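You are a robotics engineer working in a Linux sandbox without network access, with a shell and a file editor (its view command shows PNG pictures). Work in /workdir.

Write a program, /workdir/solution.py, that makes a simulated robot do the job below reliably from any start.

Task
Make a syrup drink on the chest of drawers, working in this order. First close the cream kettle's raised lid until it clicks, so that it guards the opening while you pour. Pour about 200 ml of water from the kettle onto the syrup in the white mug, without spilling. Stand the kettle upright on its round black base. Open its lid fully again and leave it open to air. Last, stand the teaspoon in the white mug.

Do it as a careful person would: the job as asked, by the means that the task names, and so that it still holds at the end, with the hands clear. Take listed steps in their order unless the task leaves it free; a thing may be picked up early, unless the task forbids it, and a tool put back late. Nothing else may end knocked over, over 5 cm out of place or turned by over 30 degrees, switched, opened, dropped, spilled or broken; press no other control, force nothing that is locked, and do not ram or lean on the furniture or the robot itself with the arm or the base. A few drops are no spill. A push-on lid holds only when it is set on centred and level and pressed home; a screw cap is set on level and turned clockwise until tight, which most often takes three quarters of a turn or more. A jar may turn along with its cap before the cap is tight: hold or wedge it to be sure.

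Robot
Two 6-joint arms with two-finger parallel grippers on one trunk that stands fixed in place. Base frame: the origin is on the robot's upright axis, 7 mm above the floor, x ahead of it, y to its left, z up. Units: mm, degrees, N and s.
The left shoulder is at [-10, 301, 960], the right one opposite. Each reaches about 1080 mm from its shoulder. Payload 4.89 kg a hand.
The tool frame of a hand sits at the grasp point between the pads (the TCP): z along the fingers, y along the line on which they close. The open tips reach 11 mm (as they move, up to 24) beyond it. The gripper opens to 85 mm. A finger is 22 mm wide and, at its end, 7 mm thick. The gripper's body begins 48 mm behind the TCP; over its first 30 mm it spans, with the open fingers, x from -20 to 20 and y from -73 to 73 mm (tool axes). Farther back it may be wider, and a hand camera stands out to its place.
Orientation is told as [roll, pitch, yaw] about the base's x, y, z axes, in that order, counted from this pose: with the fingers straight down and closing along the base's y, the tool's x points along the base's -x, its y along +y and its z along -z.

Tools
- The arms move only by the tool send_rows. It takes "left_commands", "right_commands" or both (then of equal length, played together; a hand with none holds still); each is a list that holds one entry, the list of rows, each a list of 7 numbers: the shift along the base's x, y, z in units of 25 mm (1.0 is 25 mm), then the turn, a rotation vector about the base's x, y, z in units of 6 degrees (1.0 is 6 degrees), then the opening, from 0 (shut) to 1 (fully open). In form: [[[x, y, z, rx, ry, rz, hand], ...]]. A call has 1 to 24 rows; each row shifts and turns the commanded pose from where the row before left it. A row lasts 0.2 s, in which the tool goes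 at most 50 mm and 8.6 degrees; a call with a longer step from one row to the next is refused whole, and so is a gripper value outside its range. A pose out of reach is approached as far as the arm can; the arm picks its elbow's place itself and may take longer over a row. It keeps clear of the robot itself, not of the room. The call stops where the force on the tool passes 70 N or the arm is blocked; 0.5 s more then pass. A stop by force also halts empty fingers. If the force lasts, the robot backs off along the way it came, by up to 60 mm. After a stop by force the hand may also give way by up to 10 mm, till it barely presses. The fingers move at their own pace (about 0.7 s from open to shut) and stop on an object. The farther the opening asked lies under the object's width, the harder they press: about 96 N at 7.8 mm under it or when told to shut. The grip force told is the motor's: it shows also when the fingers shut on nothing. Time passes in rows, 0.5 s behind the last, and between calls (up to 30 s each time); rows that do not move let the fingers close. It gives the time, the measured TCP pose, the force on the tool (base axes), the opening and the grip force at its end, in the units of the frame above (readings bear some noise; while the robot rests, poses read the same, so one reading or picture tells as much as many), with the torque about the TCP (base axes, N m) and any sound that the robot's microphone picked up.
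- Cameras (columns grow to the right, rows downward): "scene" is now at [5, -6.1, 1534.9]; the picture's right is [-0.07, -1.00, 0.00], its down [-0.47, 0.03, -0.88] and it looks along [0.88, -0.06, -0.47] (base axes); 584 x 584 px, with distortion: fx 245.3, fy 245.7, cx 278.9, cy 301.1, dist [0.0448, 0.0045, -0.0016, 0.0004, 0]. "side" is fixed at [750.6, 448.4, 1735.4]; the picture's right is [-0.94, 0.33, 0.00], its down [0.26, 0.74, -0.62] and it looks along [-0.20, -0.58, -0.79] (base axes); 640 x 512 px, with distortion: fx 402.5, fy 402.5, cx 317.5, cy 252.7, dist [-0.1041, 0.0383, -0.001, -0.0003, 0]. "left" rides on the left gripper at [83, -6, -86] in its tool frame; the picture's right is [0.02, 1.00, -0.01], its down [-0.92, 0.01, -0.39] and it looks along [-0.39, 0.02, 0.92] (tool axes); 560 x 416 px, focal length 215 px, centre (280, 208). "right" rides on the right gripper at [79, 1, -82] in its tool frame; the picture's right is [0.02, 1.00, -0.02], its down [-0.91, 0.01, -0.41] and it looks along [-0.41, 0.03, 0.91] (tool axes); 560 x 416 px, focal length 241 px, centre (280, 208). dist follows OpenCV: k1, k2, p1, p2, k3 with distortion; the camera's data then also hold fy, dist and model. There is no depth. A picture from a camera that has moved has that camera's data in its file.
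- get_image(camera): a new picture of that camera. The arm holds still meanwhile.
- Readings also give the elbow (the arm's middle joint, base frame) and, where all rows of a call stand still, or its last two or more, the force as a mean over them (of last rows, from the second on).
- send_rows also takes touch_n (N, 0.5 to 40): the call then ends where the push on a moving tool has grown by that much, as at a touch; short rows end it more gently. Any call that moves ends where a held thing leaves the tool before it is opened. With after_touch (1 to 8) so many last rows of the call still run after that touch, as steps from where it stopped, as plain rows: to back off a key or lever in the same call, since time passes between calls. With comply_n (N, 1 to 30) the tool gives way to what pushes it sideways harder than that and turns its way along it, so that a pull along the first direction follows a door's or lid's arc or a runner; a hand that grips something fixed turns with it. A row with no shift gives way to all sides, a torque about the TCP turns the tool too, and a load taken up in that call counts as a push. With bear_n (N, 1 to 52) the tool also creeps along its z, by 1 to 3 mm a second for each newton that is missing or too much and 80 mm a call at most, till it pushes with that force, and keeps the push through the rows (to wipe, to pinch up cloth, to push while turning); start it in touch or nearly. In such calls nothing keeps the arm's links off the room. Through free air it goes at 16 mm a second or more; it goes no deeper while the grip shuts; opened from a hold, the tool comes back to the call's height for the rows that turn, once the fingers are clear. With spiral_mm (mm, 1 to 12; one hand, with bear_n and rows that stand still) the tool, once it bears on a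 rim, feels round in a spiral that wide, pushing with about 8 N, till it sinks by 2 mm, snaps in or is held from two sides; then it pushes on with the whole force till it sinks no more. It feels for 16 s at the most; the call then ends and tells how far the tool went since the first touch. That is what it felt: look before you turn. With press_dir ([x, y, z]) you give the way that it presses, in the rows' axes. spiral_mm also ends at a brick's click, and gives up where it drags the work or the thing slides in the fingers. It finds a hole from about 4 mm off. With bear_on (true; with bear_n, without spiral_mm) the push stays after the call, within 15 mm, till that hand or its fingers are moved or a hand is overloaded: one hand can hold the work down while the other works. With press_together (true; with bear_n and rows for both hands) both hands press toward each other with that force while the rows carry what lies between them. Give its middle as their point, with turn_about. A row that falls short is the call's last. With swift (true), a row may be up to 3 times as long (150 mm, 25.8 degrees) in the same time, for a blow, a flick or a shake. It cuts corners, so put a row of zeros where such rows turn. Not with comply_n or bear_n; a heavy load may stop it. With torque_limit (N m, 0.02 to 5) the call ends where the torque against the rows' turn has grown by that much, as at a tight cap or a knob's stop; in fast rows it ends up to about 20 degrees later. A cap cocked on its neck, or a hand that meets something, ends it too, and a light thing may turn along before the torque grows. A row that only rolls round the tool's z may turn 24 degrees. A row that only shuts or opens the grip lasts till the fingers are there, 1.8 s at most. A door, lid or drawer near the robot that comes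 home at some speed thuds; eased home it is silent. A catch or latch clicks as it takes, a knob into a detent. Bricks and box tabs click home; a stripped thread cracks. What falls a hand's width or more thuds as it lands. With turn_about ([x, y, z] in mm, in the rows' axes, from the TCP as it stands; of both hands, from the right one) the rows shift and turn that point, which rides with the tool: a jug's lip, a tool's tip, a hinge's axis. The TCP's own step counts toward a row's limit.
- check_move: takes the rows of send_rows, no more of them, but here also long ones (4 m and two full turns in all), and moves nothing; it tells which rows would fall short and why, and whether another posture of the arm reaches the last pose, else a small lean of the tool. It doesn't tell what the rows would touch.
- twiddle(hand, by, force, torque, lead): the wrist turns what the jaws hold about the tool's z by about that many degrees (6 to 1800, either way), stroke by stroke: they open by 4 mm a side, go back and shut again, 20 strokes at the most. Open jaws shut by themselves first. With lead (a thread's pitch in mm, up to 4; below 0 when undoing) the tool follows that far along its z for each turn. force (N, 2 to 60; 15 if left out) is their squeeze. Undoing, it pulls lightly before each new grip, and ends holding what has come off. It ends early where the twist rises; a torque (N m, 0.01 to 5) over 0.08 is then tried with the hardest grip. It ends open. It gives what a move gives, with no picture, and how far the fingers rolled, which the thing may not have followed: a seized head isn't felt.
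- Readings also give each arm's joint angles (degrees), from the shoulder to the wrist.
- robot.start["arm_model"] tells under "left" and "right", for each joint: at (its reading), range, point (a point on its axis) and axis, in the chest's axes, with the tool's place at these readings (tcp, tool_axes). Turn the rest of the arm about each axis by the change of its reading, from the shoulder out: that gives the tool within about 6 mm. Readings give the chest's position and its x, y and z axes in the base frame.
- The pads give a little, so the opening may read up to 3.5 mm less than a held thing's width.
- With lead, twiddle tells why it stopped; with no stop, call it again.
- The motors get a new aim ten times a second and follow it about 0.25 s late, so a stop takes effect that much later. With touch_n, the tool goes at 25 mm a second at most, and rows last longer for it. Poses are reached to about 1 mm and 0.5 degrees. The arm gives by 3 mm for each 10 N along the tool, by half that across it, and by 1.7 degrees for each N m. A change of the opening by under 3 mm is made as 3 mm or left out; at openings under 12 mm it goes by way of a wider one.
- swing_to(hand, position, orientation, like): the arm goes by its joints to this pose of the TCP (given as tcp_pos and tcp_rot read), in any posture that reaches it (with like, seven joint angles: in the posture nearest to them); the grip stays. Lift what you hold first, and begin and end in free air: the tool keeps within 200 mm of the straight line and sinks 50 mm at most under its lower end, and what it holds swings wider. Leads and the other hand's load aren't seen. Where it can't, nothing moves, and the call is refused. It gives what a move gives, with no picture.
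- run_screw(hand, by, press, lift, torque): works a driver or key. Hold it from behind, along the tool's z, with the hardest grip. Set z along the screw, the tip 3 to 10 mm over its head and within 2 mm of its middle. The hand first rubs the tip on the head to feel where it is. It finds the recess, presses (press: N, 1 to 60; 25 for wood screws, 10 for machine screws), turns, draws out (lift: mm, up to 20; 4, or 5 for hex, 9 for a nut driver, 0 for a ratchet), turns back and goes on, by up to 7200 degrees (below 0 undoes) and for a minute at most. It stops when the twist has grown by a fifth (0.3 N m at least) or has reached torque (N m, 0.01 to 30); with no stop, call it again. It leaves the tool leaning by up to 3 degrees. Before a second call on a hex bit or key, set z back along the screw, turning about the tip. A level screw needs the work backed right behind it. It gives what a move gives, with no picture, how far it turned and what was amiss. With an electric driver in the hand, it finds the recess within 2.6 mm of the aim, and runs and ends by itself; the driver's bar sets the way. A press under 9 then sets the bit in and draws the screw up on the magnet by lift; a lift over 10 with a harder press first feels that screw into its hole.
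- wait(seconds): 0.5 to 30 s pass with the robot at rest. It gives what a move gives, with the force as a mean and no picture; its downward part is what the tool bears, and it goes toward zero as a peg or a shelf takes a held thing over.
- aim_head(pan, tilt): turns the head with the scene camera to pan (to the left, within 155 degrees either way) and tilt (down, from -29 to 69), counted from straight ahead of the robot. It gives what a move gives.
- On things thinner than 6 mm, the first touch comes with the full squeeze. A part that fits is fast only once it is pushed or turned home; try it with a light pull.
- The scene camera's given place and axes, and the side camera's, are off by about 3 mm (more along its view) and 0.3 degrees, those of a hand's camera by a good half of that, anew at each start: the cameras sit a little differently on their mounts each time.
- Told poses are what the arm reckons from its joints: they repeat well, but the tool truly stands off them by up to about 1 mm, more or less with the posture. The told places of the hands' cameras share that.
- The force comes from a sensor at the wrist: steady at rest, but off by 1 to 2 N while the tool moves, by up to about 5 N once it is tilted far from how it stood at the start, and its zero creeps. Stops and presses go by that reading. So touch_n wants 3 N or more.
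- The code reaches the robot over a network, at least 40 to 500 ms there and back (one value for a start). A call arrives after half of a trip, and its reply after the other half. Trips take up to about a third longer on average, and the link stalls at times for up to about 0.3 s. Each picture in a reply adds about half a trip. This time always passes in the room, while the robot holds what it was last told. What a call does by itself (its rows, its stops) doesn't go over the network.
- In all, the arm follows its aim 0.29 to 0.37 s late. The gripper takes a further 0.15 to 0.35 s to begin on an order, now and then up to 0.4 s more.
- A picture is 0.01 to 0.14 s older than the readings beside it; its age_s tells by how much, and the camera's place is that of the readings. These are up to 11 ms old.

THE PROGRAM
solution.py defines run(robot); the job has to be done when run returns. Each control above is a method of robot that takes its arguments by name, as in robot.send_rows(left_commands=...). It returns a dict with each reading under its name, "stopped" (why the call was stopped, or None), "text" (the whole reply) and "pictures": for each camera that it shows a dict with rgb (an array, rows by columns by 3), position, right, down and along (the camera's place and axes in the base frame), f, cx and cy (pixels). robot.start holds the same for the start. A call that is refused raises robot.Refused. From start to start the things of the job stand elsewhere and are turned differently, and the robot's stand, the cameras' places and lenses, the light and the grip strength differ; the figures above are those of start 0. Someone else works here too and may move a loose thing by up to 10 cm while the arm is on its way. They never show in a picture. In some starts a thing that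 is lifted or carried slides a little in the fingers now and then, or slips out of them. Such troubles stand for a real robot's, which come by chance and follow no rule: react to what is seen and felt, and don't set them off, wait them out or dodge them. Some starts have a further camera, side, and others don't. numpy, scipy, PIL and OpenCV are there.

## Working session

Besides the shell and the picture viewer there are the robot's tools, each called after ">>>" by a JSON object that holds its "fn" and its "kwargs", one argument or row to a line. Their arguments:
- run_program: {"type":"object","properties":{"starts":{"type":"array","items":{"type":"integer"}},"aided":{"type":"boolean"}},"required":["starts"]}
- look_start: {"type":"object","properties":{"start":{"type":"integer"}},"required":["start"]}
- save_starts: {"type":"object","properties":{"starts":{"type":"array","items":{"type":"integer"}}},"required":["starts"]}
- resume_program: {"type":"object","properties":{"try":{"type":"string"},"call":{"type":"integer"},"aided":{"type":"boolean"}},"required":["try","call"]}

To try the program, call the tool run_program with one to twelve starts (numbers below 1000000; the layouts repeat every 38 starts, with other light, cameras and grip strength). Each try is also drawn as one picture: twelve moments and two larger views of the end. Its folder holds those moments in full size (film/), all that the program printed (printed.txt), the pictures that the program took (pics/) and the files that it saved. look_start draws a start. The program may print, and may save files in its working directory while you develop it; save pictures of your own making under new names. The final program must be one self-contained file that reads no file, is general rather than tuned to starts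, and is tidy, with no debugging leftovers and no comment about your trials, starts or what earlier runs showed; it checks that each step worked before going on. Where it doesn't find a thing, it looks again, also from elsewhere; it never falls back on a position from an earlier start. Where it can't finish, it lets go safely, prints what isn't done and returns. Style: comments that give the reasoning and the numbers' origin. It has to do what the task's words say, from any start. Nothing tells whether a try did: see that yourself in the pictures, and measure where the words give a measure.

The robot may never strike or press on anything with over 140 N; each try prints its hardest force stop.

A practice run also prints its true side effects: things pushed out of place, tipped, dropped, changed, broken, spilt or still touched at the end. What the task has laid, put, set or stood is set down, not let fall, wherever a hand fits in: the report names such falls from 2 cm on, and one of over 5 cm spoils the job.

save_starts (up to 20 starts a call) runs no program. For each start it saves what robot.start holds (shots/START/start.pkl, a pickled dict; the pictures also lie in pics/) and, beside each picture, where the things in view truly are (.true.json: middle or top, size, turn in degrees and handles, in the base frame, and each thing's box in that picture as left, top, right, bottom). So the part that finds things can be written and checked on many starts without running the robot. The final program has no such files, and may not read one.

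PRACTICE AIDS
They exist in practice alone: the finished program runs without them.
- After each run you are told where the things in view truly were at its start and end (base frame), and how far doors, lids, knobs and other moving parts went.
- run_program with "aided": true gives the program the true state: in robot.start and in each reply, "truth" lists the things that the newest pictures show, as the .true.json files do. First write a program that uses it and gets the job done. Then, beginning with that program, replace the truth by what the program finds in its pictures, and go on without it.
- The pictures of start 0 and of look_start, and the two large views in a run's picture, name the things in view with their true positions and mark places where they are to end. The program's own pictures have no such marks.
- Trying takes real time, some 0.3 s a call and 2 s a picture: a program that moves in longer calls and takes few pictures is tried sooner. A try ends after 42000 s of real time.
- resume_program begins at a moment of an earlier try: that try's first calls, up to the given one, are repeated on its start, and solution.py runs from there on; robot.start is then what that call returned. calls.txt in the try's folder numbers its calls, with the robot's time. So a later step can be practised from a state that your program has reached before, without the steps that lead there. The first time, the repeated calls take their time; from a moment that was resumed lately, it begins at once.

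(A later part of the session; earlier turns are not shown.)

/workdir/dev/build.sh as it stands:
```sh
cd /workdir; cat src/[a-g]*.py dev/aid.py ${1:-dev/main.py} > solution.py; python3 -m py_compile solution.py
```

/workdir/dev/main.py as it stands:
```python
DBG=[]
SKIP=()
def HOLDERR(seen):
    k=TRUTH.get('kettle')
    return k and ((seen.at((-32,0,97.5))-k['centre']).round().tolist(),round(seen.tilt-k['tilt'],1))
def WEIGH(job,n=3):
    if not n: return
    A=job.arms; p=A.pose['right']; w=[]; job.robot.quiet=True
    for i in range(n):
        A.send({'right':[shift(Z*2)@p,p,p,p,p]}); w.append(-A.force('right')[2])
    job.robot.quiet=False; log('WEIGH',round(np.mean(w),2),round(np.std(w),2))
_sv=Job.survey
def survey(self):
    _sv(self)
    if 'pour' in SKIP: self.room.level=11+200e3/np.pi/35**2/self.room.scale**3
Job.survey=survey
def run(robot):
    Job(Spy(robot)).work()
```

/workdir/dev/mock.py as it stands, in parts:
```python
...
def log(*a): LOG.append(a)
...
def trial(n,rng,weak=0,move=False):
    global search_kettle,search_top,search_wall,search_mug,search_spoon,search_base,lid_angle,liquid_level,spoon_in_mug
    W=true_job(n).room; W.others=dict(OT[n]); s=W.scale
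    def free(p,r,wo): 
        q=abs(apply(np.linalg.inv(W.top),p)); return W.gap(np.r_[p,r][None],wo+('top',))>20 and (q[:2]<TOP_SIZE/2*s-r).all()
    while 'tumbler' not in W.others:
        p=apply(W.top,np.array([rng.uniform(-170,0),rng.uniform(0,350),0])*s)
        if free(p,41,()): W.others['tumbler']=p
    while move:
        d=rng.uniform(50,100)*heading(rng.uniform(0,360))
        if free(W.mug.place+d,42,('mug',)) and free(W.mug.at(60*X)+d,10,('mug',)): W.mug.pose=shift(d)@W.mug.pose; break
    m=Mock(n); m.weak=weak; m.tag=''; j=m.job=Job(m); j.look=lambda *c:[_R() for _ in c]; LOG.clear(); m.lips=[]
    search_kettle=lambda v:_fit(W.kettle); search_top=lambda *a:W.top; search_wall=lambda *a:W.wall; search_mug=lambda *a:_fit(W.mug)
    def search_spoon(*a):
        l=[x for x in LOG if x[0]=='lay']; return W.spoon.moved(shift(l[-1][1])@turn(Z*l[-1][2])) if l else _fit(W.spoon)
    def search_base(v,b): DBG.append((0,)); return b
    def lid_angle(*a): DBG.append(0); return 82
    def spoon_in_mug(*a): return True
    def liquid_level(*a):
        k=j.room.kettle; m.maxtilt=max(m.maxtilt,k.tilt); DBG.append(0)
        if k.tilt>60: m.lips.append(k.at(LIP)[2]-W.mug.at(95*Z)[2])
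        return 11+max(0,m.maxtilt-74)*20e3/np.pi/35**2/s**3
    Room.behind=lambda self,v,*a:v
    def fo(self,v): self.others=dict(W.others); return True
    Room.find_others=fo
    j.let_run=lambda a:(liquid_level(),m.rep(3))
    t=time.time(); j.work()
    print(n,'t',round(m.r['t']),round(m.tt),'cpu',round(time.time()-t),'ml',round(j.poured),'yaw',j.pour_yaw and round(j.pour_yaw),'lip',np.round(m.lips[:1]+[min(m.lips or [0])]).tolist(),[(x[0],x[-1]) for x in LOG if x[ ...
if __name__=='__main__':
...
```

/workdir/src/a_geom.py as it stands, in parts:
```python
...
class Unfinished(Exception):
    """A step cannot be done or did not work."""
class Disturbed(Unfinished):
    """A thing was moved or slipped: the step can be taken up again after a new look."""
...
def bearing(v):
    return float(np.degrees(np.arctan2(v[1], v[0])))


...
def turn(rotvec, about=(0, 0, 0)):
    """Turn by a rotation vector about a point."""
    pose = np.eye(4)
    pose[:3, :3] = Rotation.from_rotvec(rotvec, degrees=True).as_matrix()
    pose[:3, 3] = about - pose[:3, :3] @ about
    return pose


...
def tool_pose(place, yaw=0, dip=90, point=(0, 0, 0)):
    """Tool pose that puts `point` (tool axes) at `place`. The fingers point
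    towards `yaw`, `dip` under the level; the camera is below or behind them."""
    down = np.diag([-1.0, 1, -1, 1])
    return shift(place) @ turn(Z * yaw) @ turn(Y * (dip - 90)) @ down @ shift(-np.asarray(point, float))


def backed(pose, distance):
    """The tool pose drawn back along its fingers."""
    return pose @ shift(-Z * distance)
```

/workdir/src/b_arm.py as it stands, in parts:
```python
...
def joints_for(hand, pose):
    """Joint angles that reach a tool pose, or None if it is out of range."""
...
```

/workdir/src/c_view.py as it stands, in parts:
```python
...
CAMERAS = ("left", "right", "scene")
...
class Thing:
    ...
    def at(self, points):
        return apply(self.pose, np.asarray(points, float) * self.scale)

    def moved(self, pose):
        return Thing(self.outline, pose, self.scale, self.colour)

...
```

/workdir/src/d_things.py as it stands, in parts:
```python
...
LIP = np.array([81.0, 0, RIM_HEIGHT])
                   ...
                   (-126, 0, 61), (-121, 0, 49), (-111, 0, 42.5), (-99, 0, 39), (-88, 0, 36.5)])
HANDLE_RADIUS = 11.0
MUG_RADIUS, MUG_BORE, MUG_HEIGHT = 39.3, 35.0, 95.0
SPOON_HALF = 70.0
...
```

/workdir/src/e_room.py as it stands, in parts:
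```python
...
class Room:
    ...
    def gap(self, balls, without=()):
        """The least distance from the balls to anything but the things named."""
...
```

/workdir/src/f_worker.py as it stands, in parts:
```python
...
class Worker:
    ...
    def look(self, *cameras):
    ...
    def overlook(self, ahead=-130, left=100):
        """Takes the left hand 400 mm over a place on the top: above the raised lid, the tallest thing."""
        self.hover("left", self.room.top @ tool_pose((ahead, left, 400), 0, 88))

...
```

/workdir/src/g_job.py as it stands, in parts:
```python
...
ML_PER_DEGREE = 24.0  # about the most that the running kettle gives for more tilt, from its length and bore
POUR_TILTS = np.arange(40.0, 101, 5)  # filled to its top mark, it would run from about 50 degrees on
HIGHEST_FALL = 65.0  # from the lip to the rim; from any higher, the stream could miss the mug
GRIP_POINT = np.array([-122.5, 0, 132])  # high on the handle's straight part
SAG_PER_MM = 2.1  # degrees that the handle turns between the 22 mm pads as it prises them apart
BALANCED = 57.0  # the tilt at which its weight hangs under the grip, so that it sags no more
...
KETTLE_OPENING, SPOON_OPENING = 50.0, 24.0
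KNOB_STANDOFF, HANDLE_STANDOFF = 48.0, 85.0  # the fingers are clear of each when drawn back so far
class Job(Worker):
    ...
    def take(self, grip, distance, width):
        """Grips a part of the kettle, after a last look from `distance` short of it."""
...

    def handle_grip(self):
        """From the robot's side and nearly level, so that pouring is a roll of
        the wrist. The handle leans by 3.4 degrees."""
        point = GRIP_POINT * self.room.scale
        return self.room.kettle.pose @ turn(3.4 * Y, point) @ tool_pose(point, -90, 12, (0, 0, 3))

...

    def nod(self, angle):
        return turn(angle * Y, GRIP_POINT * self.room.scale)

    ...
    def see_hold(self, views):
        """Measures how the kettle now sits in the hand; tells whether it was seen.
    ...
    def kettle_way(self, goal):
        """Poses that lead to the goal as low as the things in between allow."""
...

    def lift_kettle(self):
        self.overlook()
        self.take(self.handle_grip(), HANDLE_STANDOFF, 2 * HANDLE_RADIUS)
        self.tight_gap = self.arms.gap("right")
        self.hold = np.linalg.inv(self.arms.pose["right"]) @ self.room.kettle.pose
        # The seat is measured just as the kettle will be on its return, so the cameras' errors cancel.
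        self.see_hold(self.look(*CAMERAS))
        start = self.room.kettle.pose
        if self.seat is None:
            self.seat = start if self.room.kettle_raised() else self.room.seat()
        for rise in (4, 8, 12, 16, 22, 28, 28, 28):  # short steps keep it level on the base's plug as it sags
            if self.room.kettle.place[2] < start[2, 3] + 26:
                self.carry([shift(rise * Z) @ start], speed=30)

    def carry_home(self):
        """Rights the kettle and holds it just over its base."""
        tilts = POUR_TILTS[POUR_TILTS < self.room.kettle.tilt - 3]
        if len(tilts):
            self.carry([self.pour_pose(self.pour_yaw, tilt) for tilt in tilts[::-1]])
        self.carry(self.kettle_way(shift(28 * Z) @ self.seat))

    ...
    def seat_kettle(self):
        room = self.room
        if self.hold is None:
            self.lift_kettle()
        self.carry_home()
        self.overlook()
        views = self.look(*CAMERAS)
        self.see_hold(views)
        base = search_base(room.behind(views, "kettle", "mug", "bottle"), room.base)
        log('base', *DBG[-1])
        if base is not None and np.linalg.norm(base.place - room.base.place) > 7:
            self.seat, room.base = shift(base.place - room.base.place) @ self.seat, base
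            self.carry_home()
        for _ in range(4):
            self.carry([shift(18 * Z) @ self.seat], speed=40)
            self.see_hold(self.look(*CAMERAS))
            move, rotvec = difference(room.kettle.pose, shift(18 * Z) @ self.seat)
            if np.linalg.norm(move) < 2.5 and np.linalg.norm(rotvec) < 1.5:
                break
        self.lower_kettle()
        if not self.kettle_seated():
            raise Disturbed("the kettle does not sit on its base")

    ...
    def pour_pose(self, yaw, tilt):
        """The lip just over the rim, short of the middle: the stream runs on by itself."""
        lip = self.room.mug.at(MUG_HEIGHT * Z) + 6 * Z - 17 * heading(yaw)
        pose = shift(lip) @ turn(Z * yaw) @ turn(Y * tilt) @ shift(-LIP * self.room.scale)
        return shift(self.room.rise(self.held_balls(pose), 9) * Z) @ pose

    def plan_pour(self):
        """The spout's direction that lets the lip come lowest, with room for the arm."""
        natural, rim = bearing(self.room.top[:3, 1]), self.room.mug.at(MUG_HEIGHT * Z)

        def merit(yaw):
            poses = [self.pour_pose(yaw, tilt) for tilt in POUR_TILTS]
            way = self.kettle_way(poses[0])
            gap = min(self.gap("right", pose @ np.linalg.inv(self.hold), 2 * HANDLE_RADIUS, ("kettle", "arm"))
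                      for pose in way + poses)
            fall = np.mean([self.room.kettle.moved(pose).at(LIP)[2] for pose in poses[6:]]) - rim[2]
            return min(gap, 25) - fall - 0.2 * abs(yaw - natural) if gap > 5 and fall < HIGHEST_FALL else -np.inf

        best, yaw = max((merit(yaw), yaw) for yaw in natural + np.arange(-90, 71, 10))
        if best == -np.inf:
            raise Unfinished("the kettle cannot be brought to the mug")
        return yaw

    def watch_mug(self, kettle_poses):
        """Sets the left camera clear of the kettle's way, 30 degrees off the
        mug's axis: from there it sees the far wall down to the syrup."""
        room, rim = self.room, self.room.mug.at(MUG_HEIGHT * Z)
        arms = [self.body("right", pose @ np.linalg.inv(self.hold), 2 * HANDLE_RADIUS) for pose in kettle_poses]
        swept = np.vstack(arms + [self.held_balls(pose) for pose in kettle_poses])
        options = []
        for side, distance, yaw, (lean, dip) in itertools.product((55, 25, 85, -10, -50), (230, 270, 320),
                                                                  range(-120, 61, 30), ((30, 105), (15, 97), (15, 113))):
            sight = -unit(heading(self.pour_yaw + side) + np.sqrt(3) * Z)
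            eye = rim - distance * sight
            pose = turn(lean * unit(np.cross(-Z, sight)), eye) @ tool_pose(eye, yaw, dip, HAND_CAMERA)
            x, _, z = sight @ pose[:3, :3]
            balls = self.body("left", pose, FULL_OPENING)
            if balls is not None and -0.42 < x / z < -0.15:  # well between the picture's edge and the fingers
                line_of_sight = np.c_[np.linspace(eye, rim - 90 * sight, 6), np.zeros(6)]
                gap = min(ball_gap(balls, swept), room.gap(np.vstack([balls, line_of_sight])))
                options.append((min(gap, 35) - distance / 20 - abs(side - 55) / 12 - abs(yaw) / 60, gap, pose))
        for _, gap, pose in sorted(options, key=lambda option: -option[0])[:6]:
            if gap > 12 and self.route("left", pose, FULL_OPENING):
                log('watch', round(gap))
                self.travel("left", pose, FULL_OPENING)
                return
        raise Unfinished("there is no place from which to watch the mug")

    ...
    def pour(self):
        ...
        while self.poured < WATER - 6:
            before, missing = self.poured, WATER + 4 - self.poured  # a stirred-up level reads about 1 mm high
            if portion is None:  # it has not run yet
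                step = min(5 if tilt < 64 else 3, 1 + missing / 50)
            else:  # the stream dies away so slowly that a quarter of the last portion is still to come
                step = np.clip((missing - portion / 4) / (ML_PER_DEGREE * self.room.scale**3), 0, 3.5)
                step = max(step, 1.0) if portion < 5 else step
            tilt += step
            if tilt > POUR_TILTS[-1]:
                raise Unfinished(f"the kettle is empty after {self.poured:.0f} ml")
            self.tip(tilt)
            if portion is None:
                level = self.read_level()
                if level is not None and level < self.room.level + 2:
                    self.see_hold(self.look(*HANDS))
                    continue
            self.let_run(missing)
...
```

```bash
cd /workdir && python3 - <<'E'
p='src/g_job.py'; s=open(p).read()
a=s.index("    def handle_grip(self):"); b=s.index("    def nod(self, angle):")
s=s[:a]+'''    def handle_grip(self, yaw, dip):
        point = GRIP_POINT * self.room.scale
        return self.room.kettle.pose @ turn(HANDLE_LEAN * Y, point) @ tool_pose(point, yaw, dip, (0, 0, 3))

    def sag(self):
        """The kettle's weight prises a weak grip open, and it hangs forward by this angle."""
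        if self.hold is None or self.room.kettle.moved(self.arms.pose["right"] @ self.hold).tilt > BALANCED:
            return 0.0
        return SAG_PER_MM * max(self.arms.gap("right") - self.tight_gap, 0)

'''+s[b:]
s=s.replace('''    def lift_kettle(self):
        self.overlook()
        self.take(self.handle_grip(), HANDLE_STANDOFF, 2 * HANDLE_RADIUS)
''','''    def lift_kettle(self, grip):
        self.overlook()
        self.take(grip, HANDLE_STANDOFF, 2 * HANDLE_RADIUS)
''')
s=s.replace('''        if self.hold is None:
            self.lift_kettle()
        self.carry_home()
''','''        if self.hold is None:
            self.lift_kettle(self.handle_grip(*HANDLE_GRIPS[0]))
        self.carry_home()
''')
a=s.index("    def plan_pour(self):"); b=s.index("    def watch_mug(self")
s=s[:a]+'''    def pour_yaws(self):
        """The directions of the spout in which the lip gets down to the mug, with their costs, the best first."""
        room, turns = self.room, np.arange(-90, 71, 5)
        yaws, rim = bearing(room.top[:3, 1]) + turns, room.mug.at(MUG_HEIGHT * Z)
        falls = np.array([max(room.kettle.moved(self.pour_pose(yaw, tilt)).at(LIP)[2] for tilt in (70, 80, 90))
                          for yaw in yaws]) - rim[2]
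        narrow = ndimage.maximum_filter1d(falls, 3) > HIGHEST_FALL  # there it only just passes a tall neighbour
        return sorted((cost, yaw) for cost, yaw, fall in zip(falls + 20 * narrow + np.abs(turns) / 5, yaws, falls)
                      if fall < HIGHEST_FALL)

    def can_pour(self, yaw, hold):
        poses = [self.pour_pose(yaw, tilt) for tilt in POUR_TILTS]
        return all(self.gap("right", pose @ np.linalg.inv(hold), 2 * HANDLE_RADIUS, ("kettle", "arm")) > 8
                   for pose in poses + self.kettle_way(poses[0]))

    def pouring_grip(self):
        """The grip on the handle that lets the arm pour best, even if it turns out 3 degrees askew."""
        options = [(cost + 8 * rank, yaw, angles) for cost, yaw in self.pour_yaws()
                   for rank, angles in enumerate(HANDLE_GRIPS)]
        for _, yaw, angles in sorted(options):
            grip = self.handle_grip(*angles)
            hold = np.linalg.inv(grip) @ self.room.kettle.pose
            if (all(self.gap("right", backed(grip, distance), KETTLE_OPENING, ("kettle", "arm")) > 5
                    for distance in (0, HANDLE_STANDOFF))
                    and all(self.can_pour(yaw, hold @ turn(askew * Z, GRIP_POINT)) for askew in (-3, 3))):
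                log('handle', yaw, angles)
                return grip
        raise Unfinished("the kettle cannot be brought to the mug")

'''+s[b:]
s=s.replace('''        if self.hold is None:
            self.lift_kettle()
        self.see_hold(self.look(*CAMERAS))
        self.pour_yaw = self.plan_pour()
''','''        if self.hold is None:
            self.lift_kettle(self.pouring_grip())
        self.see_hold(self.look(*CAMERAS))
        self.pour_yaw = next((yaw for _, yaw in self.pour_yaws() if self.can_pour(yaw, self.hold)), None)
        if self.pour_yaw is None:
            self.seat_kettle()
            raise Disturbed("the kettle has to be gripped anew")
''')
s=s.replace("np.arange(40.0, 101, 5)  # filled to its top mark, it would run from about 50 degrees on","np.arange(40.0, 96, 5)  # full, it would run from about 50 degrees on; at 96 its wall lies level")
s=s.replace('''SAG_PER_MM =''','''# Yaw and dip of the fingers. From the robot's side and nearly level, pouring is a roll
# of the wrist. The further grips let the spout point further away from the robot.
HANDLE_GRIPS = ((-90, 12), (-90, 0), (-80, 4), (-70, 12))
SAG_PER_MM =''',1)
open(p,'w').write(s)
p='src/d_things.py'; s=open(p).read()
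s=s.replace("HANDLE_RADIUS = 11.0\n","HANDLE_RADIUS, HANDLE_LEAN = 11.0, 3.4\n")
open(p,'w').write(s)
E
sed -i "s/x\[0\] in('watch','lay','grip')/x[0] in('handle','watch','lay')/" dev/mock.py
(timeout 560 python3 dev/mock.py 'range(0,38,2)' 0 2 > /tmp/m1.txt 2>&1 &  timeout 560 python3 dev/mock.py 'range(1,38,2)' 0 0 > /tmp/m2.txt 2>&1; wait); cat /tmp/m1.txt /tmp/m2.txt | grep -v ^Poured | cut -c1-110
```

```text
0 t 250 74 cpu 13 ml 201 yaw 83 lip [16.0, 8.0] [('handle', (-90, 12)), ('watch', 38), ('lay', 30)]
2 t 204 74 cpu 9 ml 200 yaw 84 lip [16.0, 7.0] [('handle', (-90, 12)), ('watch', 38)]
4 t 208 74 cpu 12 ml 198 yaw 88 lip [16.0, 6.0] [('handle', (-90, 12)), ('watch', 34)]
6 t 201 73 cpu 10 ml 199 yaw 91 lip [11.0, 7.0] [('handle', (-90, 12)), ('watch', 34)]
8 t 207 71 cpu 10 ml 198 yaw 92 lip [16.0, 6.0] [('handle', (-90, 12)), ('watch', 41)]
10 t 205 71 cpu 10 ml 198 yaw 93 lip [16.0, 6.0] [('handle', (-90, 12)), ('watch', 39)]
12 t 202 74 cpu 10 ml 200 yaw 92 lip [16.0, 7.0] [('handle', (-90, 12)), ('watch', 35)]
14 t 243 74 cpu 14 ml 200 yaw 92 lip [16.0, 7.0] [('handle', (-90, 12)), ('watch', 35), ('lay', 0)]
16 t 202 73 cpu 11 ml 200 yaw 91 lip [16.0, 7.0] [('handle', (-90, 12)), ('watch', 36)]
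18 t 213 71 cpu 14 ml 198 yaw 96 lip [16.0, 6.0] [('handle', (-90, 12)), ('watch', 36)]
Not done: pour the water, stand the kettle on its base, open the lid, stand the spoon in the mug (the kettle c
20 t 40 0 cpu 2 ml 0 yaw None lip [0] []
22 t 200 71 cpu 12 ml 198 yaw 92 lip [16.0, 6.0] [('handle', (-90, 12)), ('watch', 41)]
24 t 213 74 cpu 12 ml 198 yaw 88 lip [16.0, 6.0] [('handle', (-90, 12)), ('watch', 34)]
26 t 204 74 cpu 10 ml 198 yaw 83 lip [16.0, 6.0] [('handle', (-90, 12)), ('watch', 34)]
28 t 200 71 cpu 10 ml 198 yaw 91 lip [16.0, 6.0] [('handle', (-90, 12)), ('watch', 42)]
30 t 199 74 cpu 11 ml 199 yaw 86 lip [10.0, 7.0] [('handle', (-90, 12)), ('watch', 36)]
32 t 204 74 cpu 11 ml 200 yaw 92 lip [13.0, 7.0] [('handle', (-90, 12)), ('watch', 35)]
34 t 197 74 cpu 11 ml 199 yaw 84 lip [14.0, 7.0] [('handle', (-90, 12)), ('watch', 36)]
36 t 202 74 cpu 9 ml 198 yaw 85 lip [16.0, 6.0] [('handle', (-90, 12)), ('watch', 34)]
1 t 198 72 cpu 9 ml 198 yaw 93 lip [16.0, 6.0] [('handle', (-90, 12)), ('watch', 40)]
3 t 212 78 cpu 11 ml 199 yaw 87 lip [32.0, 7.0] [('handle', (-90, 12)), ('watch', 46)]
5 t 199 73 cpu 9 ml 198 yaw 84 lip [16.0, 6.0] [('handle', (-90, 12)), ('watch', 43)]
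7 t 202 72 cpu 9 ml 200 yaw 92 lip [16.0, 7.0] [('handle', (-90, 12)), ('watch', 42)]
9 t 201 70 cpu 9 ml 199 yaw 95 lip [16.0, 7.0] [('handle', (-90, 12)), ('watch', 34)]
11 t 200 73 cpu 8 ml 198 yaw 95 lip [10.0, 6.0] [('handle', (-90, 12)), ('watch', 38)]
13 t 197 72 cpu 9 ml 199 yaw 86 lip [16.0, 7.0] [('handle', (-90, 12)), ('watch', 46)]
15 t 206 72 cpu 8 ml 199 yaw 88 lip [16.0, 7.0] [('handle', (-90, 12)), ('watch', 45)]
17 t 198 72 cpu 10 ml 201 yaw 90 lip [16.0, 8.0] [('handle', (-90, 12)), ('watch', 35)]
19 t 200 71 cpu 8 ml 198 yaw 97 lip [16.0, 6.0] [('handle', (-90, 12)), ('watch', 36)]
21 t 200 72 cpu 11 ml 199 yaw 91 lip [10.0, 7.0] [('handle', (-90, 12)), ('watch', 42)]
23 t 207 73 cpu 10 ml 200 yaw 89 lip [14.0, 7.0] [('handle', (-90, 12)), ('watch', 44)]
25 t 196 72 cpu 12 ml 199 yaw 93 lip [10.0, 7.0] [('handle', (-90, 12)), ('watch', 40)]
27 t 241 72 cpu 13 ml 200 yaw 90 lip [16.0, 7.0] [('handle', (-90, 12)), ('watch', 44), ('lay', 0)]
29 t 202 72 cpu 10 ml 199 yaw 85 lip [14.0, 7.0] [('handle', (-90, 12)), ('watch', 47)]
31 t 203 71 cpu 9 ml 199 yaw 95 lip [16.0, 7.0] [('handle', (-90, 12)), ('watch', 38)]
33 t 198 72 cpu 8 ml 198 yaw 94 lip [16.0, 6.0] [('handle', (-90, 12)), ('watch', 39)]
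35 t 203 72 cpu 8 ml 199 yaw 91 lip [16.0, 7.0] [('handle', (-90, 12)), ('watch', 42)]
37 t 203 72 cpu 7 ml 198 yaw 94 lip [16.0, 6.0] [('handle', (-90, 12)), ('watch', 39)]
```

```bash
cd /workdir && cat > /tmp/t20.py <<'E'
src=open('/workdir/dev/mock.py').read().split("if __name__")[0]; exec(src)
def pp(self):
    room=self.room; print(np.round(self.pour_yaws()).tolist())
    for ang in HANDLE_GRIPS+((-60,12),(-60,20)):
      grip=self.handle_grip(*ang); hold=np.linalg.inv(grip)@room.kettle.pose
      print(ang,'grip gap',[np.round(self.gap('right',backed(grip,d),50,('kettle','arm'))) for d in (0,85)],[joints_for('right',backed(grip,d)) for d in (0,85)])
      for yaw in (45,50,55,60,65,70):
        print('  ',yaw,*[''.join('.' if (g:=self.gap('right',p@np.linalg.inv(hold@turn(a*Z,GRIP_POINT)),22,('kettle','arm')))>8 else 'c' if g>-1e9 else 'X' for p in [self.pour_pose(yaw,t) for t in POUR_TILTS]) for a in (-3,0,3)])
    raise SystemExit
Job.pouring_grip=pp
n=int(sys.argv[1]); trial(n,np.random.default_rng(n),0,0)
E
python3 /tmp/t20.py 20 | sed 's/np.float64//g'
```

```text
[[15.0, 60.0], [16.0, 55.0], [17.0, 50.0], [18.0, 45.0], [19.0, 40.0], [20.0, 35.0], [21.0, 30.0], [22.0, 25.0], [23.0, 20.0], [24.0, 15.0], [34.0, 65.0], [34.0, 10.0], [49.0, 5.0], [60.0, 0.0], [68.0, -5.0]]
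(-90, 12) grip gap [(53.0), (71.0)] [array([ -2.3,  40.1, 124.4, 242.5,  93.3,  -2.8]), array([ -1.4,  34. , 137.2, 249.2,  94.2,  -2.6])]
   45 XXXXXXXXXXXX XXXXXXXXXXXX XXXXXXXXXXXX
   50 XXXXXXXXXXXX XXXXXXXXXXXX XXXXXXXXXXXX
   55 XXXXXXXXXXXX XXXXXXXXXXXX XXXXXXXXXXXX
   60 XXXXXXXXXXXX XXXXXXXXXXXX XXXXXXXXXXXX
   65 ...XXXXXXXXX .XXXXXXXXXXX XXXXXXXXXXXX
   70 ........XXXX ......XXXXXX ....XXXXXXXX
(-90, 0) grip gap [(0.0), (-inf)] [array([ -2.7,  48.9, 120.4, 259.3,  92.3,  -3.4]), None]
   45 XXXXXXXXXXXX XXXXXXXXXXXX XXXXXXXXXXXX
   50 XXXXXXXXXXXX XXXXXXXXXXXX XXXXXXXXXXXX
   55 XXXXXXXXXXXX XXXXXXXXXXXX XXXXXXXXXXXX
   60 .......XXXXX ....XXXXXXXX XXXXXXXXXXXX
   65 ............ ............ ............
   70 ............ ............ ............
(-80, 4) grip gap [(20.0), (27.0)] [array([ -8.8,  45.3, 123.9, 254.5,  76.5,  -4.5]), array([-12.6,  42.6, 137.8, 265.6,  72.7,  -4.8])]
   45 XXXXXXXXXXXX XXXXXXXXXXXX XXXXXXXXXXXX
   50 XXXXXXXXXXXX XXXXXXXXXXXX XXXXXXXXXXXX
   55 ......XXXXXX ...XXXXXXXXX XXXXXXXXXXXX
   60 ..........XX ........XXXX ......XXXXXX
   65 ............ ...........X ..........XX
   70 ............ ............ ............
(-70, 12) grip gap [(58.0), (59.0)] [array([-14.1,  38.6, 126.6, 240.3,  62.5, -10.3]), array([-21.3,  31.7, 140.6, 246.2,  55.5, -12.5])]
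   45 ..........XX ..........XX .........XXX
   50 ...........X ...........X ...........X
   55 ............ ............ ........XXXX
   60 ............ ...........X .........XXX
   65 ............ ............ ..........XX
   70 ............ ............ ............
(-60, 12) grip gap [(49.0), (24.0)] [array([-18.9,  38.3, 125.5, 235.3,  48.3, -15.6]), array([-28.5,  30.8, 138.7, 237.5,  39.2, -20.4])]
   45 ..........XX ..........XX ..........XX
   50 ..........XX ...........X ...........X
   55 ...........X ...........X ...........X
   60 ............ ............ ............
   65 ...........X ............ ............
   70 ............ ............ ............
(-60, 20) grip gap [(58.0), (35.0)] [array([-17.7,  31.8, 126.8, 220.6,  51.9, -21.3]), array([-26.4,  20.4, 139.1, 217.6,  44.4, -27.1])]
   45 ........XXXX ........XXXX ........XXXX
   50 .........XXX .........XXX .........XXX
   55 ..........XX ..........XX ..........XX
   60 ...........X ...........X ...........X
   65 ...........X ...........X ...........X
   70 ...........X ...........X ...........X
```

```bash
cd /workdir && python3 - <<'E'
p='src/g_job.py'; s=open(p).read()
s=s.replace("np.arange(40.0, 96, 5)  # full, it would run from about 50 degrees on; at 96 its wall lies level","np.arange(40.0, 91, 5)  # full, it would run from about 50 degrees on; level, it is all but empty")
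s=s.replace("((-90, 12), (-90, 0), (-80, 4), (-70, 12))","((-90, 12), (-80, 6), (-70, 8), (-60, 12))")
s=s.replace("if tilt > POUR_TILTS[-1]:","if tilt > POUR_TILTS[-1] + 4:")
open(p,'w').write(s)
E
python3 dev/mock.py '[20]' 0 2 | cut -c1-110
(timeout 560 python3 dev/mock.py 'range(0,38)' 1 2 > /tmp/m1.txt 2>&1 &  timeout 560 python3 dev/mock.py 'range(0,38)' 2 0 > /tmp/m2.txt 2>&1; wait); cat /tmp/m1.txt /tmp/m2.txt | grep -v ^Poured | wc -l;  cat /tmp/m1.txt /tmp/m2.txt | grep -v ^Poured | grep -v "lip \[[12].\.0.*(-90, 12)" | cut -c1-150
```

```text
Poured 199 ml.
20 t 205 75 cpu 9 ml 199 yaw 50 lip [10.0, 7.0] [('handle', (-60, 12)), ('watch', 37)]
78
6 t 207 75 cpu 10 ml 199 yaw 71 lip [10.0, 7.0] [('handle', (-80, 6)), ('watch', 34)]
Not done: pour the water, stand the kettle on its base, open the lid, stand the spoon in the mug (the kettle cannot be brought to the mug).
20 t 40 0 cpu 2 ml 0 yaw None lip [0] []
3 t 216 84 cpu 12 ml 199 yaw 152 lip [38.0, 7.0] [('handle', (-90, 12)), ('watch', 42)]
Not done: pour the water, stand the kettle on its base, open the lid, stand the spoon in the mug (the kettle cannot be brought to the mug).
6 t 40 0 cpu 2 ml 0 yaw None lip [0] []
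20 t 210 74 cpu 9 ml 199 yaw 75 lip [10.0, 7.0] [('handle', (-80, 6)), ('watch', 41)]
```

```bash
cd /workdir && sh dev/build.sh && grep -n "^SKIP" solution.py
```

```text
1702:SKIP=()
```

>>> {"fn": "run_program", "kwargs": {
  "starts": [172,210,157,158,161,162,164,166,167,168,169,170],
  "aided": true
}}

```text
start 172: the program ran to its end; ended at 277 s after 207 calls; force stops 0; side effects: none; picture: runs/016_start172/film.png
truly, at the start (base frame, mm): kettle lid middle [710.0, -258.0, 1078.0], turned to 82.0 degrees (shut 0.0, open 82.0); kettle middle [711.0, -236.0, 919.0], turned -95.0 degrees; mug middle [752.0, 166.0, 853.0], turned 100.0 degrees; kettle base middle [714.0, -205.0, 817.0], turned -95.0 degrees; teaspoon middle [668.0, 63.0, 813.0], turned -10.0 degrees
truly, at the end (base frame, mm): kettle lid middle [710.0, -256.0, 1078.0], turned to 81.9 degrees (shut 0.0, open 82.0); kettle middle [711.0, -234.0, 919.0], turned -95.0 degrees; mug middle [752.0, 166.0, 853.0], turned 100.0 degrees; kettle base middle [714.0, -205.0, 817.0], turned -95.0 degrees; teaspoon middle [760.0, 141.0, 870.0], turned 122.0 degrees
truly, parts that move: kettle lid turns from 0 (shut) to 82 (open) degrees: 82 at the start, -0 to 82 on the way, 81.9 at the end; kettle switch turns from 0 (shut) to 14 (open) degrees: 0 at the start, 0 to 0 on the way, 0 at the end; top chest drawer slides from 0 (shut) to 343 (open) mm: 0 at the start, 0 to 0 on the way, 0 at the end; second chest drawer slides from 0 (shut) to 343 (open) mm: 0 at the start, 0 to 0 on the way, 0 at the end
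Poured 193 ml.

start 210: the program ran to its end; ended at 193 s after 148 calls; force stops 0; side effects: none; picture: runs/016_start210/film.png
truly, at the start (base frame, mm): kettle lid middle [710.0, -258.0, 1078.0], turned to 82.0 degrees (shut 0.0, open 82.0); kettle middle [711.0, -236.0, 919.0], turned -95.0 degrees; mug middle [752.0, 166.0, 853.0], turned 100.0 degrees; kettle base middle [714.0, -204.0, 817.0], turned -95.0 degrees; teaspoon middle [668.0, 63.0, 813.0], turned -10.0 degrees
truly, at the end (base frame, mm): kettle lid middle [713.0, -209.0, 1020.0], turned to -0.0 degrees (shut 0.0, open 82.0); kettle middle [711.0, -237.0, 919.0], turned -93.0 degrees; mug middle [752.0, 166.0, 853.0], turned 100.0 degrees; kettle base middle [714.0, -204.0, 817.0], turned -95.0 degrees; teaspoon middle [668.0, 63.0, 813.0], turned -10.0 degrees; kettle switch middle [614.0, -256.0, 844.0], turned to 0.0 degrees (shut 0.0, open 14.0); lid middle [917.0, -320.0, 1016.0], turned -118.0 degrees; water bottle middle [917.0, -320.0, 912.0], turned -118.0 degrees; kettle base cord middle [917.0, -121.0, 850.0]; kettle base plug middle [991.0, -104.0, 1026.0], turned -95.0 degrees; top chest drawer middle [703.0, -11.0, 685.0], slid to 0.0 (shut 0.0, open 343.0)
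truly, parts that move: kettle lid turns from 0 (shut) to 82 (open) degrees: 82 at the start, -0 to 82 on the way, -0 at the end; kettle switch turns from 0 (shut) to 14 (open) degrees: 0 at the start, 0 to 0 on the way, 0 at the end; top chest drawer slides from 0 (shut) to 343 (open) mm: 0 at the start, 0 to 0 on the way, 0 at the end
Poured 207 ml.
Not done: open the lid, stand the spoon in the mug (the right arm has no clear way).
Not done: take the hands clear (the right arm has no clear way).

start 157: the program ran to its end; ended at 278 s after 204 calls; force stops 0; side effects: none; picture: runs/016_start157/film.png
truly, at the start (base frame, mm): kettle lid middle [693.0, -347.0, 1096.0], turned to 82.0 degrees (shut 0.0, open 82.0); kettle middle [694.0, -325.0, 935.0], turned -96.0 degrees; mug middle [699.0, -89.0, 868.0], turned 132.0 degrees; kettle base middle [698.0, -293.0, 831.0], turned -96.0 degrees; teaspoon middle [652.0, 243.0, 827.0], turned -108.0 degrees
truly, at the end (base frame, mm): kettle lid middle [694.0, -343.0, 1096.0], turned to 81.9 degrees (shut 0.0, open 82.0); kettle middle [695.0, -321.0, 935.0], turned -96.0 degrees; mug middle [699.0, -89.0, 868.0], turned 132.0 degrees; kettle base middle [698.0, -293.0, 831.0], turned -96.0 degrees; teaspoon middle [721.0, -106.0, 886.0], turned 143.0 degrees
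truly, parts that move: kettle lid turns from 0 (shut) to 82 (open) degrees: 82 at the start, -0 to 82 on the way, 81.9 at the end; kettle switch turns from 0 (shut) to 14 (open) degrees: 0 at the start, 0 to 0 on the way, 0 at the end; top chest drawer slides from 0 (shut) to 348 (open) mm: 0 at the start, 0 to 0 on the way, 0 at the end
Poured 201 ml.

start 158: the program ran to its end; ended at 454 s after 341 calls; force stops 0; side effects: none; picture: runs/016_start158/film.png
truly, at the start (base frame, mm): kettle lid middle [728.0, -212.0, 1073.0], turned to 82.0 degrees (shut 0.0, open 82.0); kettle middle [727.0, -190.0, 914.0], turned -89.0 degrees; mug middle [753.0, 114.0, 848.0], turned -104.0 degrees; kettle base middle [726.0, -159.0, 812.0], turned -89.0 degrees; teaspoon middle [588.0, 382.0, 808.0], turned -20.0 degrees
truly, at the end (base frame, mm): kettle lid middle [724.0, -161.0, 1015.0], turned to -0.0 degrees (shut 0.0, open 82.0); kettle middle [725.0, -189.0, 914.0], turned -88.0 degrees; mug middle [753.0, 114.0, 848.0], turned -104.0 degrees; kettle base middle [726.0, -159.0, 812.0], turned -89.0 degrees; teaspoon middle [588.0, 382.0, 808.0], turned -20.0 degrees
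truly, parts that move: kettle lid turns from 0 (shut) to 82 (open) degrees: 82 at the start, -0 to 82 on the way, -0 at the end; kettle switch turns from 0 (shut) to 14 (open) degrees: 0 at the start, 0 to 0 on the way, 0 at the end; top chest drawer slides from 0 (shut) to 343 (open) mm: 0 at the start, 0 to 0 on the way, 0 at the end
Poured 191 ml.
Trouble: the kettle does not sit on its base.
Trouble: the kettle does not sit on its base.
Trouble: the kettle does not sit on its base.
Trouble: the kettle does not sit on its base.
Trouble: the kettle does not sit on its base.
Not done: stand the kettle on its base, open the lid, stand the spoon in the mug (it failed 5 times).

start 161: the program ran to its end; ended at 330 s after 255 calls; force stops 0; side effects: none; picture: runs/016_start161/film.png
truly, at the start (base frame, mm): kettle lid middle [794.0, -151.0, 1082.0], turned to 82.0 degrees (shut 0.0, open 82.0); kettle middle [791.0, -129.0, 924.0], turned -85.0 degrees; mug middle [813.0, 117.0, 857.0], turned 131.0 degrees; kettle base middle [789.0, -97.0, 821.0], turned -85.0 degrees; teaspoon middle [797.0, 319.0, 817.0], turned 63.0 degrees
truly, at the end (base frame, mm): kettle lid middle [793.0, -149.0, 1082.0], turned to 81.9 degrees (shut 0.0, open 82.0); kettle middle [790.0, -127.0, 924.0], turned -85.0 degrees; mug middle [813.0, 117.0, 857.0], turned 131.0 degrees; kettle base middle [789.0, -98.0, 821.0], turned -85.0 degrees; teaspoon middle [832.0, 109.0, 874.0], turned -151.0 degrees
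truly, parts that move: kettle lid turns from 0 (shut) to 82 (open) degrees: 82 at the start, -0 to 82 on the way, 81.9 at the end; kettle switch turns from 0 (shut) to 14 (open) degrees: 0 at the start, 0 to 0 on the way, 0 at the end; top chest drawer slides from 0 (shut) to 343 (open) mm: 0 at the start, 0 to 0 on the way, 0 at the end; second chest drawer slides from 0 (shut) to 343 (open) mm: 0 at the start, 0 to 0 on the way, 0 at the end
Poured 194 ml.
Trouble: the left arm was stopped: stopped in row 4 (left hand): the held thing left the tool; the commanded pose is now the measured one.
Trouble: the left arm was stopped: stopped in row 4 (left hand): the held thing left the tool; the commanded pose is now the measured one.

start 162: the program ran to its end; ended at 256 s after 202 calls; force stops 0; side effects: none; picture: runs/016_start162/film.png
truly, at the start (base frame, mm): kettle lid middle [746.0, -224.0, 1110.0], turned to 82.0 degrees (shut 0.0, open 82.0); kettle middle [745.0, -202.0, 947.0], turned -87.0 degrees; mug middle [672.0, 7.0, 879.0], turned 123.0 degrees; kettle base middle [743.0, -170.0, 842.0], turned -87.0 degrees; teaspoon middle [695.0, 385.0, 838.0], turned 0.0 degrees; tumbler middle [623.0, 128.0, 878.0], turned -85.0 degrees
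truly, at the end (base frame, mm): kettle lid middle [745.0, -220.0, 1110.0], turned to 82.0 degrees (shut 0.0, open 82.0); kettle middle [743.0, -197.0, 947.0], turned -86.0 degrees; mug middle [672.0, 7.0, 879.0], turned 123.0 degrees; kettle base middle [743.0, -170.0, 842.0], turned -87.0 degrees; teaspoon middle [696.0, -9.0, 899.0], turned 179.0 degrees
truly, parts that move: kettle lid turns from 0 (shut) to 82 (open) degrees: 82 at the start, 0 to 82 on the way, 82 at the end; kettle switch turns from 0 (shut) to 14 (open) degrees: 0 at the start, 0 to 0 on the way, 0 at the end; top chest drawer slides from 0 (shut) to 352 (open) mm: 0 at the start, 0 to 0 on the way, 0 at the end; second chest drawer slides from 0 (shut) to 352 (open) mm: 0 at the start, 0 to 0 on the way, 0 at the end
Poured 197 ml.

start 164: the program ran to its end; ended at 387 s after 263 calls; force stops 0; side effects: none; picture: runs/016_start164/film.png
truly, at the start (base frame, mm): kettle lid middle [767.0, -195.0, 1056.0], turned to 82.0 degrees (shut 0.0, open 82.0); kettle middle [766.0, -173.0, 901.0], turned -88.0 degrees; mug middle [779.0, 40.0, 836.0], turned 14.0 degrees; kettle base middle [764.0, -143.0, 800.0], turned -88.0 degrees; teaspoon middle [784.0, 294.0, 796.0], turned 104.0 degrees; kettle switch middle [672.0, -201.0, 826.0], turned to 0.0 degrees (shut 0.0, open 14.0)
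truly, at the end (base frame, mm): kettle lid middle [769.0, -195.0, 1056.0], turned to 81.7 degrees (shut 0.0, open 82.0); kettle middle [767.0, -174.0, 901.0], turned -87.0 degrees; mug middle [779.0, 40.0, 836.0], turned 14.0 degrees; kettle base middle [764.0, -143.0, 800.0], turned -88.0 degrees; teaspoon middle [701.0, 355.0, 796.0], turned -31.0 degrees
truly, parts that move: kettle lid turns from 0 (shut) to 82 (open) degrees: 82 at the start, -0 to 82 on the way, 81.7 at the end; kettle switch turns from 0 (shut) to 14 (open) degrees: 0 at the start, 0 to 0 on the way, 0 at the end; top chest drawer slides from 0 (shut) to 336 (open) mm: 0 at the start, 0 to 0 on the way, 0 at the end; second chest drawer slides from 0 (shut) to 336 (open) mm: 0 at the start, 0 to 0 on the way, 0 at the end
Poured 195 ml.
Trouble: the spoon missed the mug.
Trouble: the spoon missed the mug.
Trouble: the spoon missed the mug.
Trouble: the spoon missed the mug.
Trouble: the spoon missed the mug.
Not done: stand the spoon in the mug (it failed 5 times).

start 166: the program ran to its end; ended at 382 s after 234 calls; force stops 0; side effects: none; picture: runs/016_start166/film.png
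truly, at the start (base frame, mm): kettle lid middle [792.0, -190.0, 1055.0], turned to 82.0 degrees (shut 0.0, open 82.0); kettle middle [791.0, -169.0, 901.0], turned -88.0 degrees; mug middle [743.0, 47.0, 836.0], turned -23.0 degrees; kettle base middle [789.0, -138.0, 800.0], turned -88.0 degrees; teaspoon middle [787.0, 323.0, 796.0], turned -121.0 degrees; kettle switch middle [697.0, -196.0, 826.0], turned to 0.0 degrees (shut 0.0, open 14.0)
truly, at the end (base frame, mm): kettle lid middle [792.0, -189.0, 1056.0], turned to 81.9 degrees (shut 0.0, open 82.0); kettle middle [791.0, -168.0, 901.0], turned -88.0 degrees; mug middle [743.0, 47.0, 836.0], turned -23.0 degrees; kettle base middle [789.0, -138.0, 800.0], turned -88.0 degrees; teaspoon middle [734.0, 60.0, 852.0], turned -152.0 degrees
truly, parts that move: kettle lid turns from 0 (shut) to 82 (open) degrees: 82 at the start, -0 to 82 on the way, 81.9 at the end; kettle switch turns from 0 (shut) to 14 (open) degrees: 0 at the start, 0 to 0 on the way, 0 at the end; top chest drawer slides from 0 (shut) to 336 (open) mm: 0 at the start, 0 to 0 on the way, 0 at the end; second chest drawer slides from 0 (shut) to 336 (open) mm: 0 at the start, 0 to 0 on the way, 0 at the end
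Poured 194 ml.

start 167: the program ran to its end; ended at 456 s after 268 calls; force stops 0; side effects: none; picture: runs/016_start167/film.png
truly, at the start (base frame, mm): kettle lid middle [759.0, -300.0, 1070.0], turned to 82.0 degrees (shut 0.0, open 82.0); kettle middle [759.0, -278.0, 912.0], turned -92.0 degrees; mug middle [737.0, -22.0, 845.0], turned 148.0 degrees; kettle base middle [760.0, -247.0, 809.0], turned -92.0 degrees; teaspoon middle [648.0, 291.0, 805.0], turned 5.0 degrees
truly, at the end (base frame, mm): kettle lid middle [761.0, -293.0, 1069.0], turned to 75.6 degrees (shut 0.0, open 82.0); kettle middle [760.0, -278.0, 912.0], turned -90.0 degrees; mug middle [737.0, -22.0, 845.0], turned 148.0 degrees; kettle base middle [760.0, -247.0, 809.0], turned -92.0 degrees; teaspoon middle [648.0, 291.0, 805.0], turned 5.0 degrees
truly, parts that move: kettle lid turns from 0 (shut) to 82 (open) degrees: 82 at the start, -0 to 82 on the way, 75.6 at the end; kettle switch turns from 0 (shut) to 14 (open) degrees: 0 at the start, 0 to 0 on the way, 0 at the end; top chest drawer slides from 0 (shut) to 343 (open) mm: 0 at the start, 0 to 0 on the way, 0 at the end
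Poured 187 ml.
Trouble: the lid is not fully open.
Trouble: the lid is not fully open.
Trouble: the lid is not fully open.
Trouble: the lid is not fully open.
Trouble: the lid is not fully open.
Not done: open the lid, stand the spoon in the mug (it failed 5 times).

start 168: the program ran to its end; ended at 456 s after 286 calls; force stops 0; side effects: none; picture: runs/016_start168/film.png
truly, at the start (base frame, mm): kettle lid middle [772.0, -183.0, 1043.0], turned to 82.0 degrees (shut 0.0, open 82.0); kettle middle [771.0, -161.0, 888.0], turned -89.0 degrees; mug middle [715.0, 41.0, 823.0], turned 175.0 degrees; kettle base middle [770.0, -130.0, 787.0], turned -89.0 degrees; teaspoon middle [735.0, 362.0, 783.0], turned 72.0 degrees
truly, at the end (base frame, mm): kettle lid middle [772.0, -175.0, 1041.0], turned to 75.0 degrees (shut 0.0, open 82.0); kettle middle [770.0, -160.0, 888.0], turned -86.0 degrees; mug middle [715.0, 41.0, 823.0], turned 175.0 degrees; kettle base middle [770.0, -131.0, 787.0], turned -89.0 degrees; teaspoon middle [735.0, 362.0, 783.0], turned 72.0 degrees
truly, parts that move: kettle lid turns from 0 (shut) to 82 (open) degrees: 82 at the start, -0 to 82 on the way, 75 at the end; kettle switch turns from 0 (shut) to 14 (open) degrees: 0 at the start, 0 to 0 on the way, 0 at the end; top chest drawer slides from 0 (shut) to 336 (open) mm: 0 at the start, 0 to 0 on the way, 0 at the end
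Poured 194 ml.
Trouble: the lid is not fully open.
Trouble: the lid is not fully open.
Trouble: the lid is not fully open.
Trouble: the lid is not fully open.
Trouble: the lid is not fully open.
Not done: open the lid, stand the spoon in the mug (it failed 5 times).

start 169: the program ran to its end; ended at 320 s after 208 calls; force stops 0; side effects: none; picture: runs/016_start169/film.png
truly, at the start (base frame, mm): kettle lid middle [766.0, -230.0, 1044.0], turned to 82.0 degrees (shut 0.0, open 82.0); kettle middle [765.0, -209.0, 890.0], turned -90.0 degrees; mug middle [784.0, 14.0, 826.0], turned -10.0 degrees; kettle base middle [765.0, -178.0, 791.0], turned -90.0 degrees; teaspoon middle [648.0, 338.0, 787.0], turned -92.0 degrees; kettle switch middle [671.0, -232.0, 817.0], turned to 0.0 degrees (shut 0.0, open 14.0)
truly, at the end (base frame, mm): kettle lid middle [766.0, -226.0, 1044.0], turned to 81.8 degrees (shut 0.0, open 82.0); kettle middle [766.0, -205.0, 890.0], turned -90.0 degrees; mug middle [784.0, 14.0, 826.0], turned -10.0 degrees; kettle base middle [765.0, -178.0, 791.0], turned -90.0 degrees; teaspoon middle [774.0, 22.0, 842.0], turned -152.0 degrees
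truly, parts that move: kettle lid turns from 0 (shut) to 82 (open) degrees: 82 at the start, -0 to 82 on the way, 81.8 at the end; kettle switch turns from 0 (shut) to 14 (open) degrees: 0 at the start, 0 to 0 on the way, 0 at the end; top chest drawer slides from 0 (shut) to 333 (open) mm: 0 at the start, 0 to 0 on the way, 0 at the end; second chest drawer slides from 0 (shut) to 333 (open) mm: 0 at the start, 0 to 0 on the way, 0 at the end
Poured 193 ml.

start 170: the program ran to its end; ended at 292 s after 219 calls; force stops 0; side effects: none; picture: runs/016_start170/film.png
truly, at the start (base frame, mm): kettle lid middle [790.0, -140.0, 1082.0], turned to 82.0 degrees (shut 0.0, open 82.0); kettle middle [787.0, -118.0, 920.0], turned -84.0 degrees; mug middle [759.0, 120.0, 853.0], turned -67.0 degrees; kettle base middle [784.0, -86.0, 816.0], turned -84.0 degrees; teaspoon middle [800.0, 325.0, 812.0], turned -11.0 degrees
truly, at the end (base frame, mm): kettle lid middle [788.0, -134.0, 1082.0], turned to 81.9 degrees (shut 0.0, open 82.0); kettle middle [785.0, -112.0, 921.0], turned -84.0 degrees; mug middle [759.0, 120.0, 853.0], turned -67.0 degrees; kettle base middle [784.0, -86.0, 816.0], turned -84.0 degrees; teaspoon middle [761.0, 141.0, 871.0], turned -157.0 degrees
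truly, parts that move: kettle lid turns from 0 (shut) to 82 (open) degrees: 82 at the start, -0 to 82 on the way, 81.9 at the end; kettle switch turns from 0 (shut) to 14 (open) degrees: 0 at the start, 0 to 0 on the way, 0 at the end; top chest drawer slides from 0 (shut) to 349 (open) mm: 0 at the start, 0 to 0 on the way, 0 at the end; second chest drawer slides from 0 (shut) to 349 (open) mm: 0 at the start, 0 to 0 on the way, 0 at the end
Poured 199 ml.
Trouble: the left arm was stopped: stopped in row 4 (left hand): the held thing left the tool; the commanded pose is now the measured one.
```

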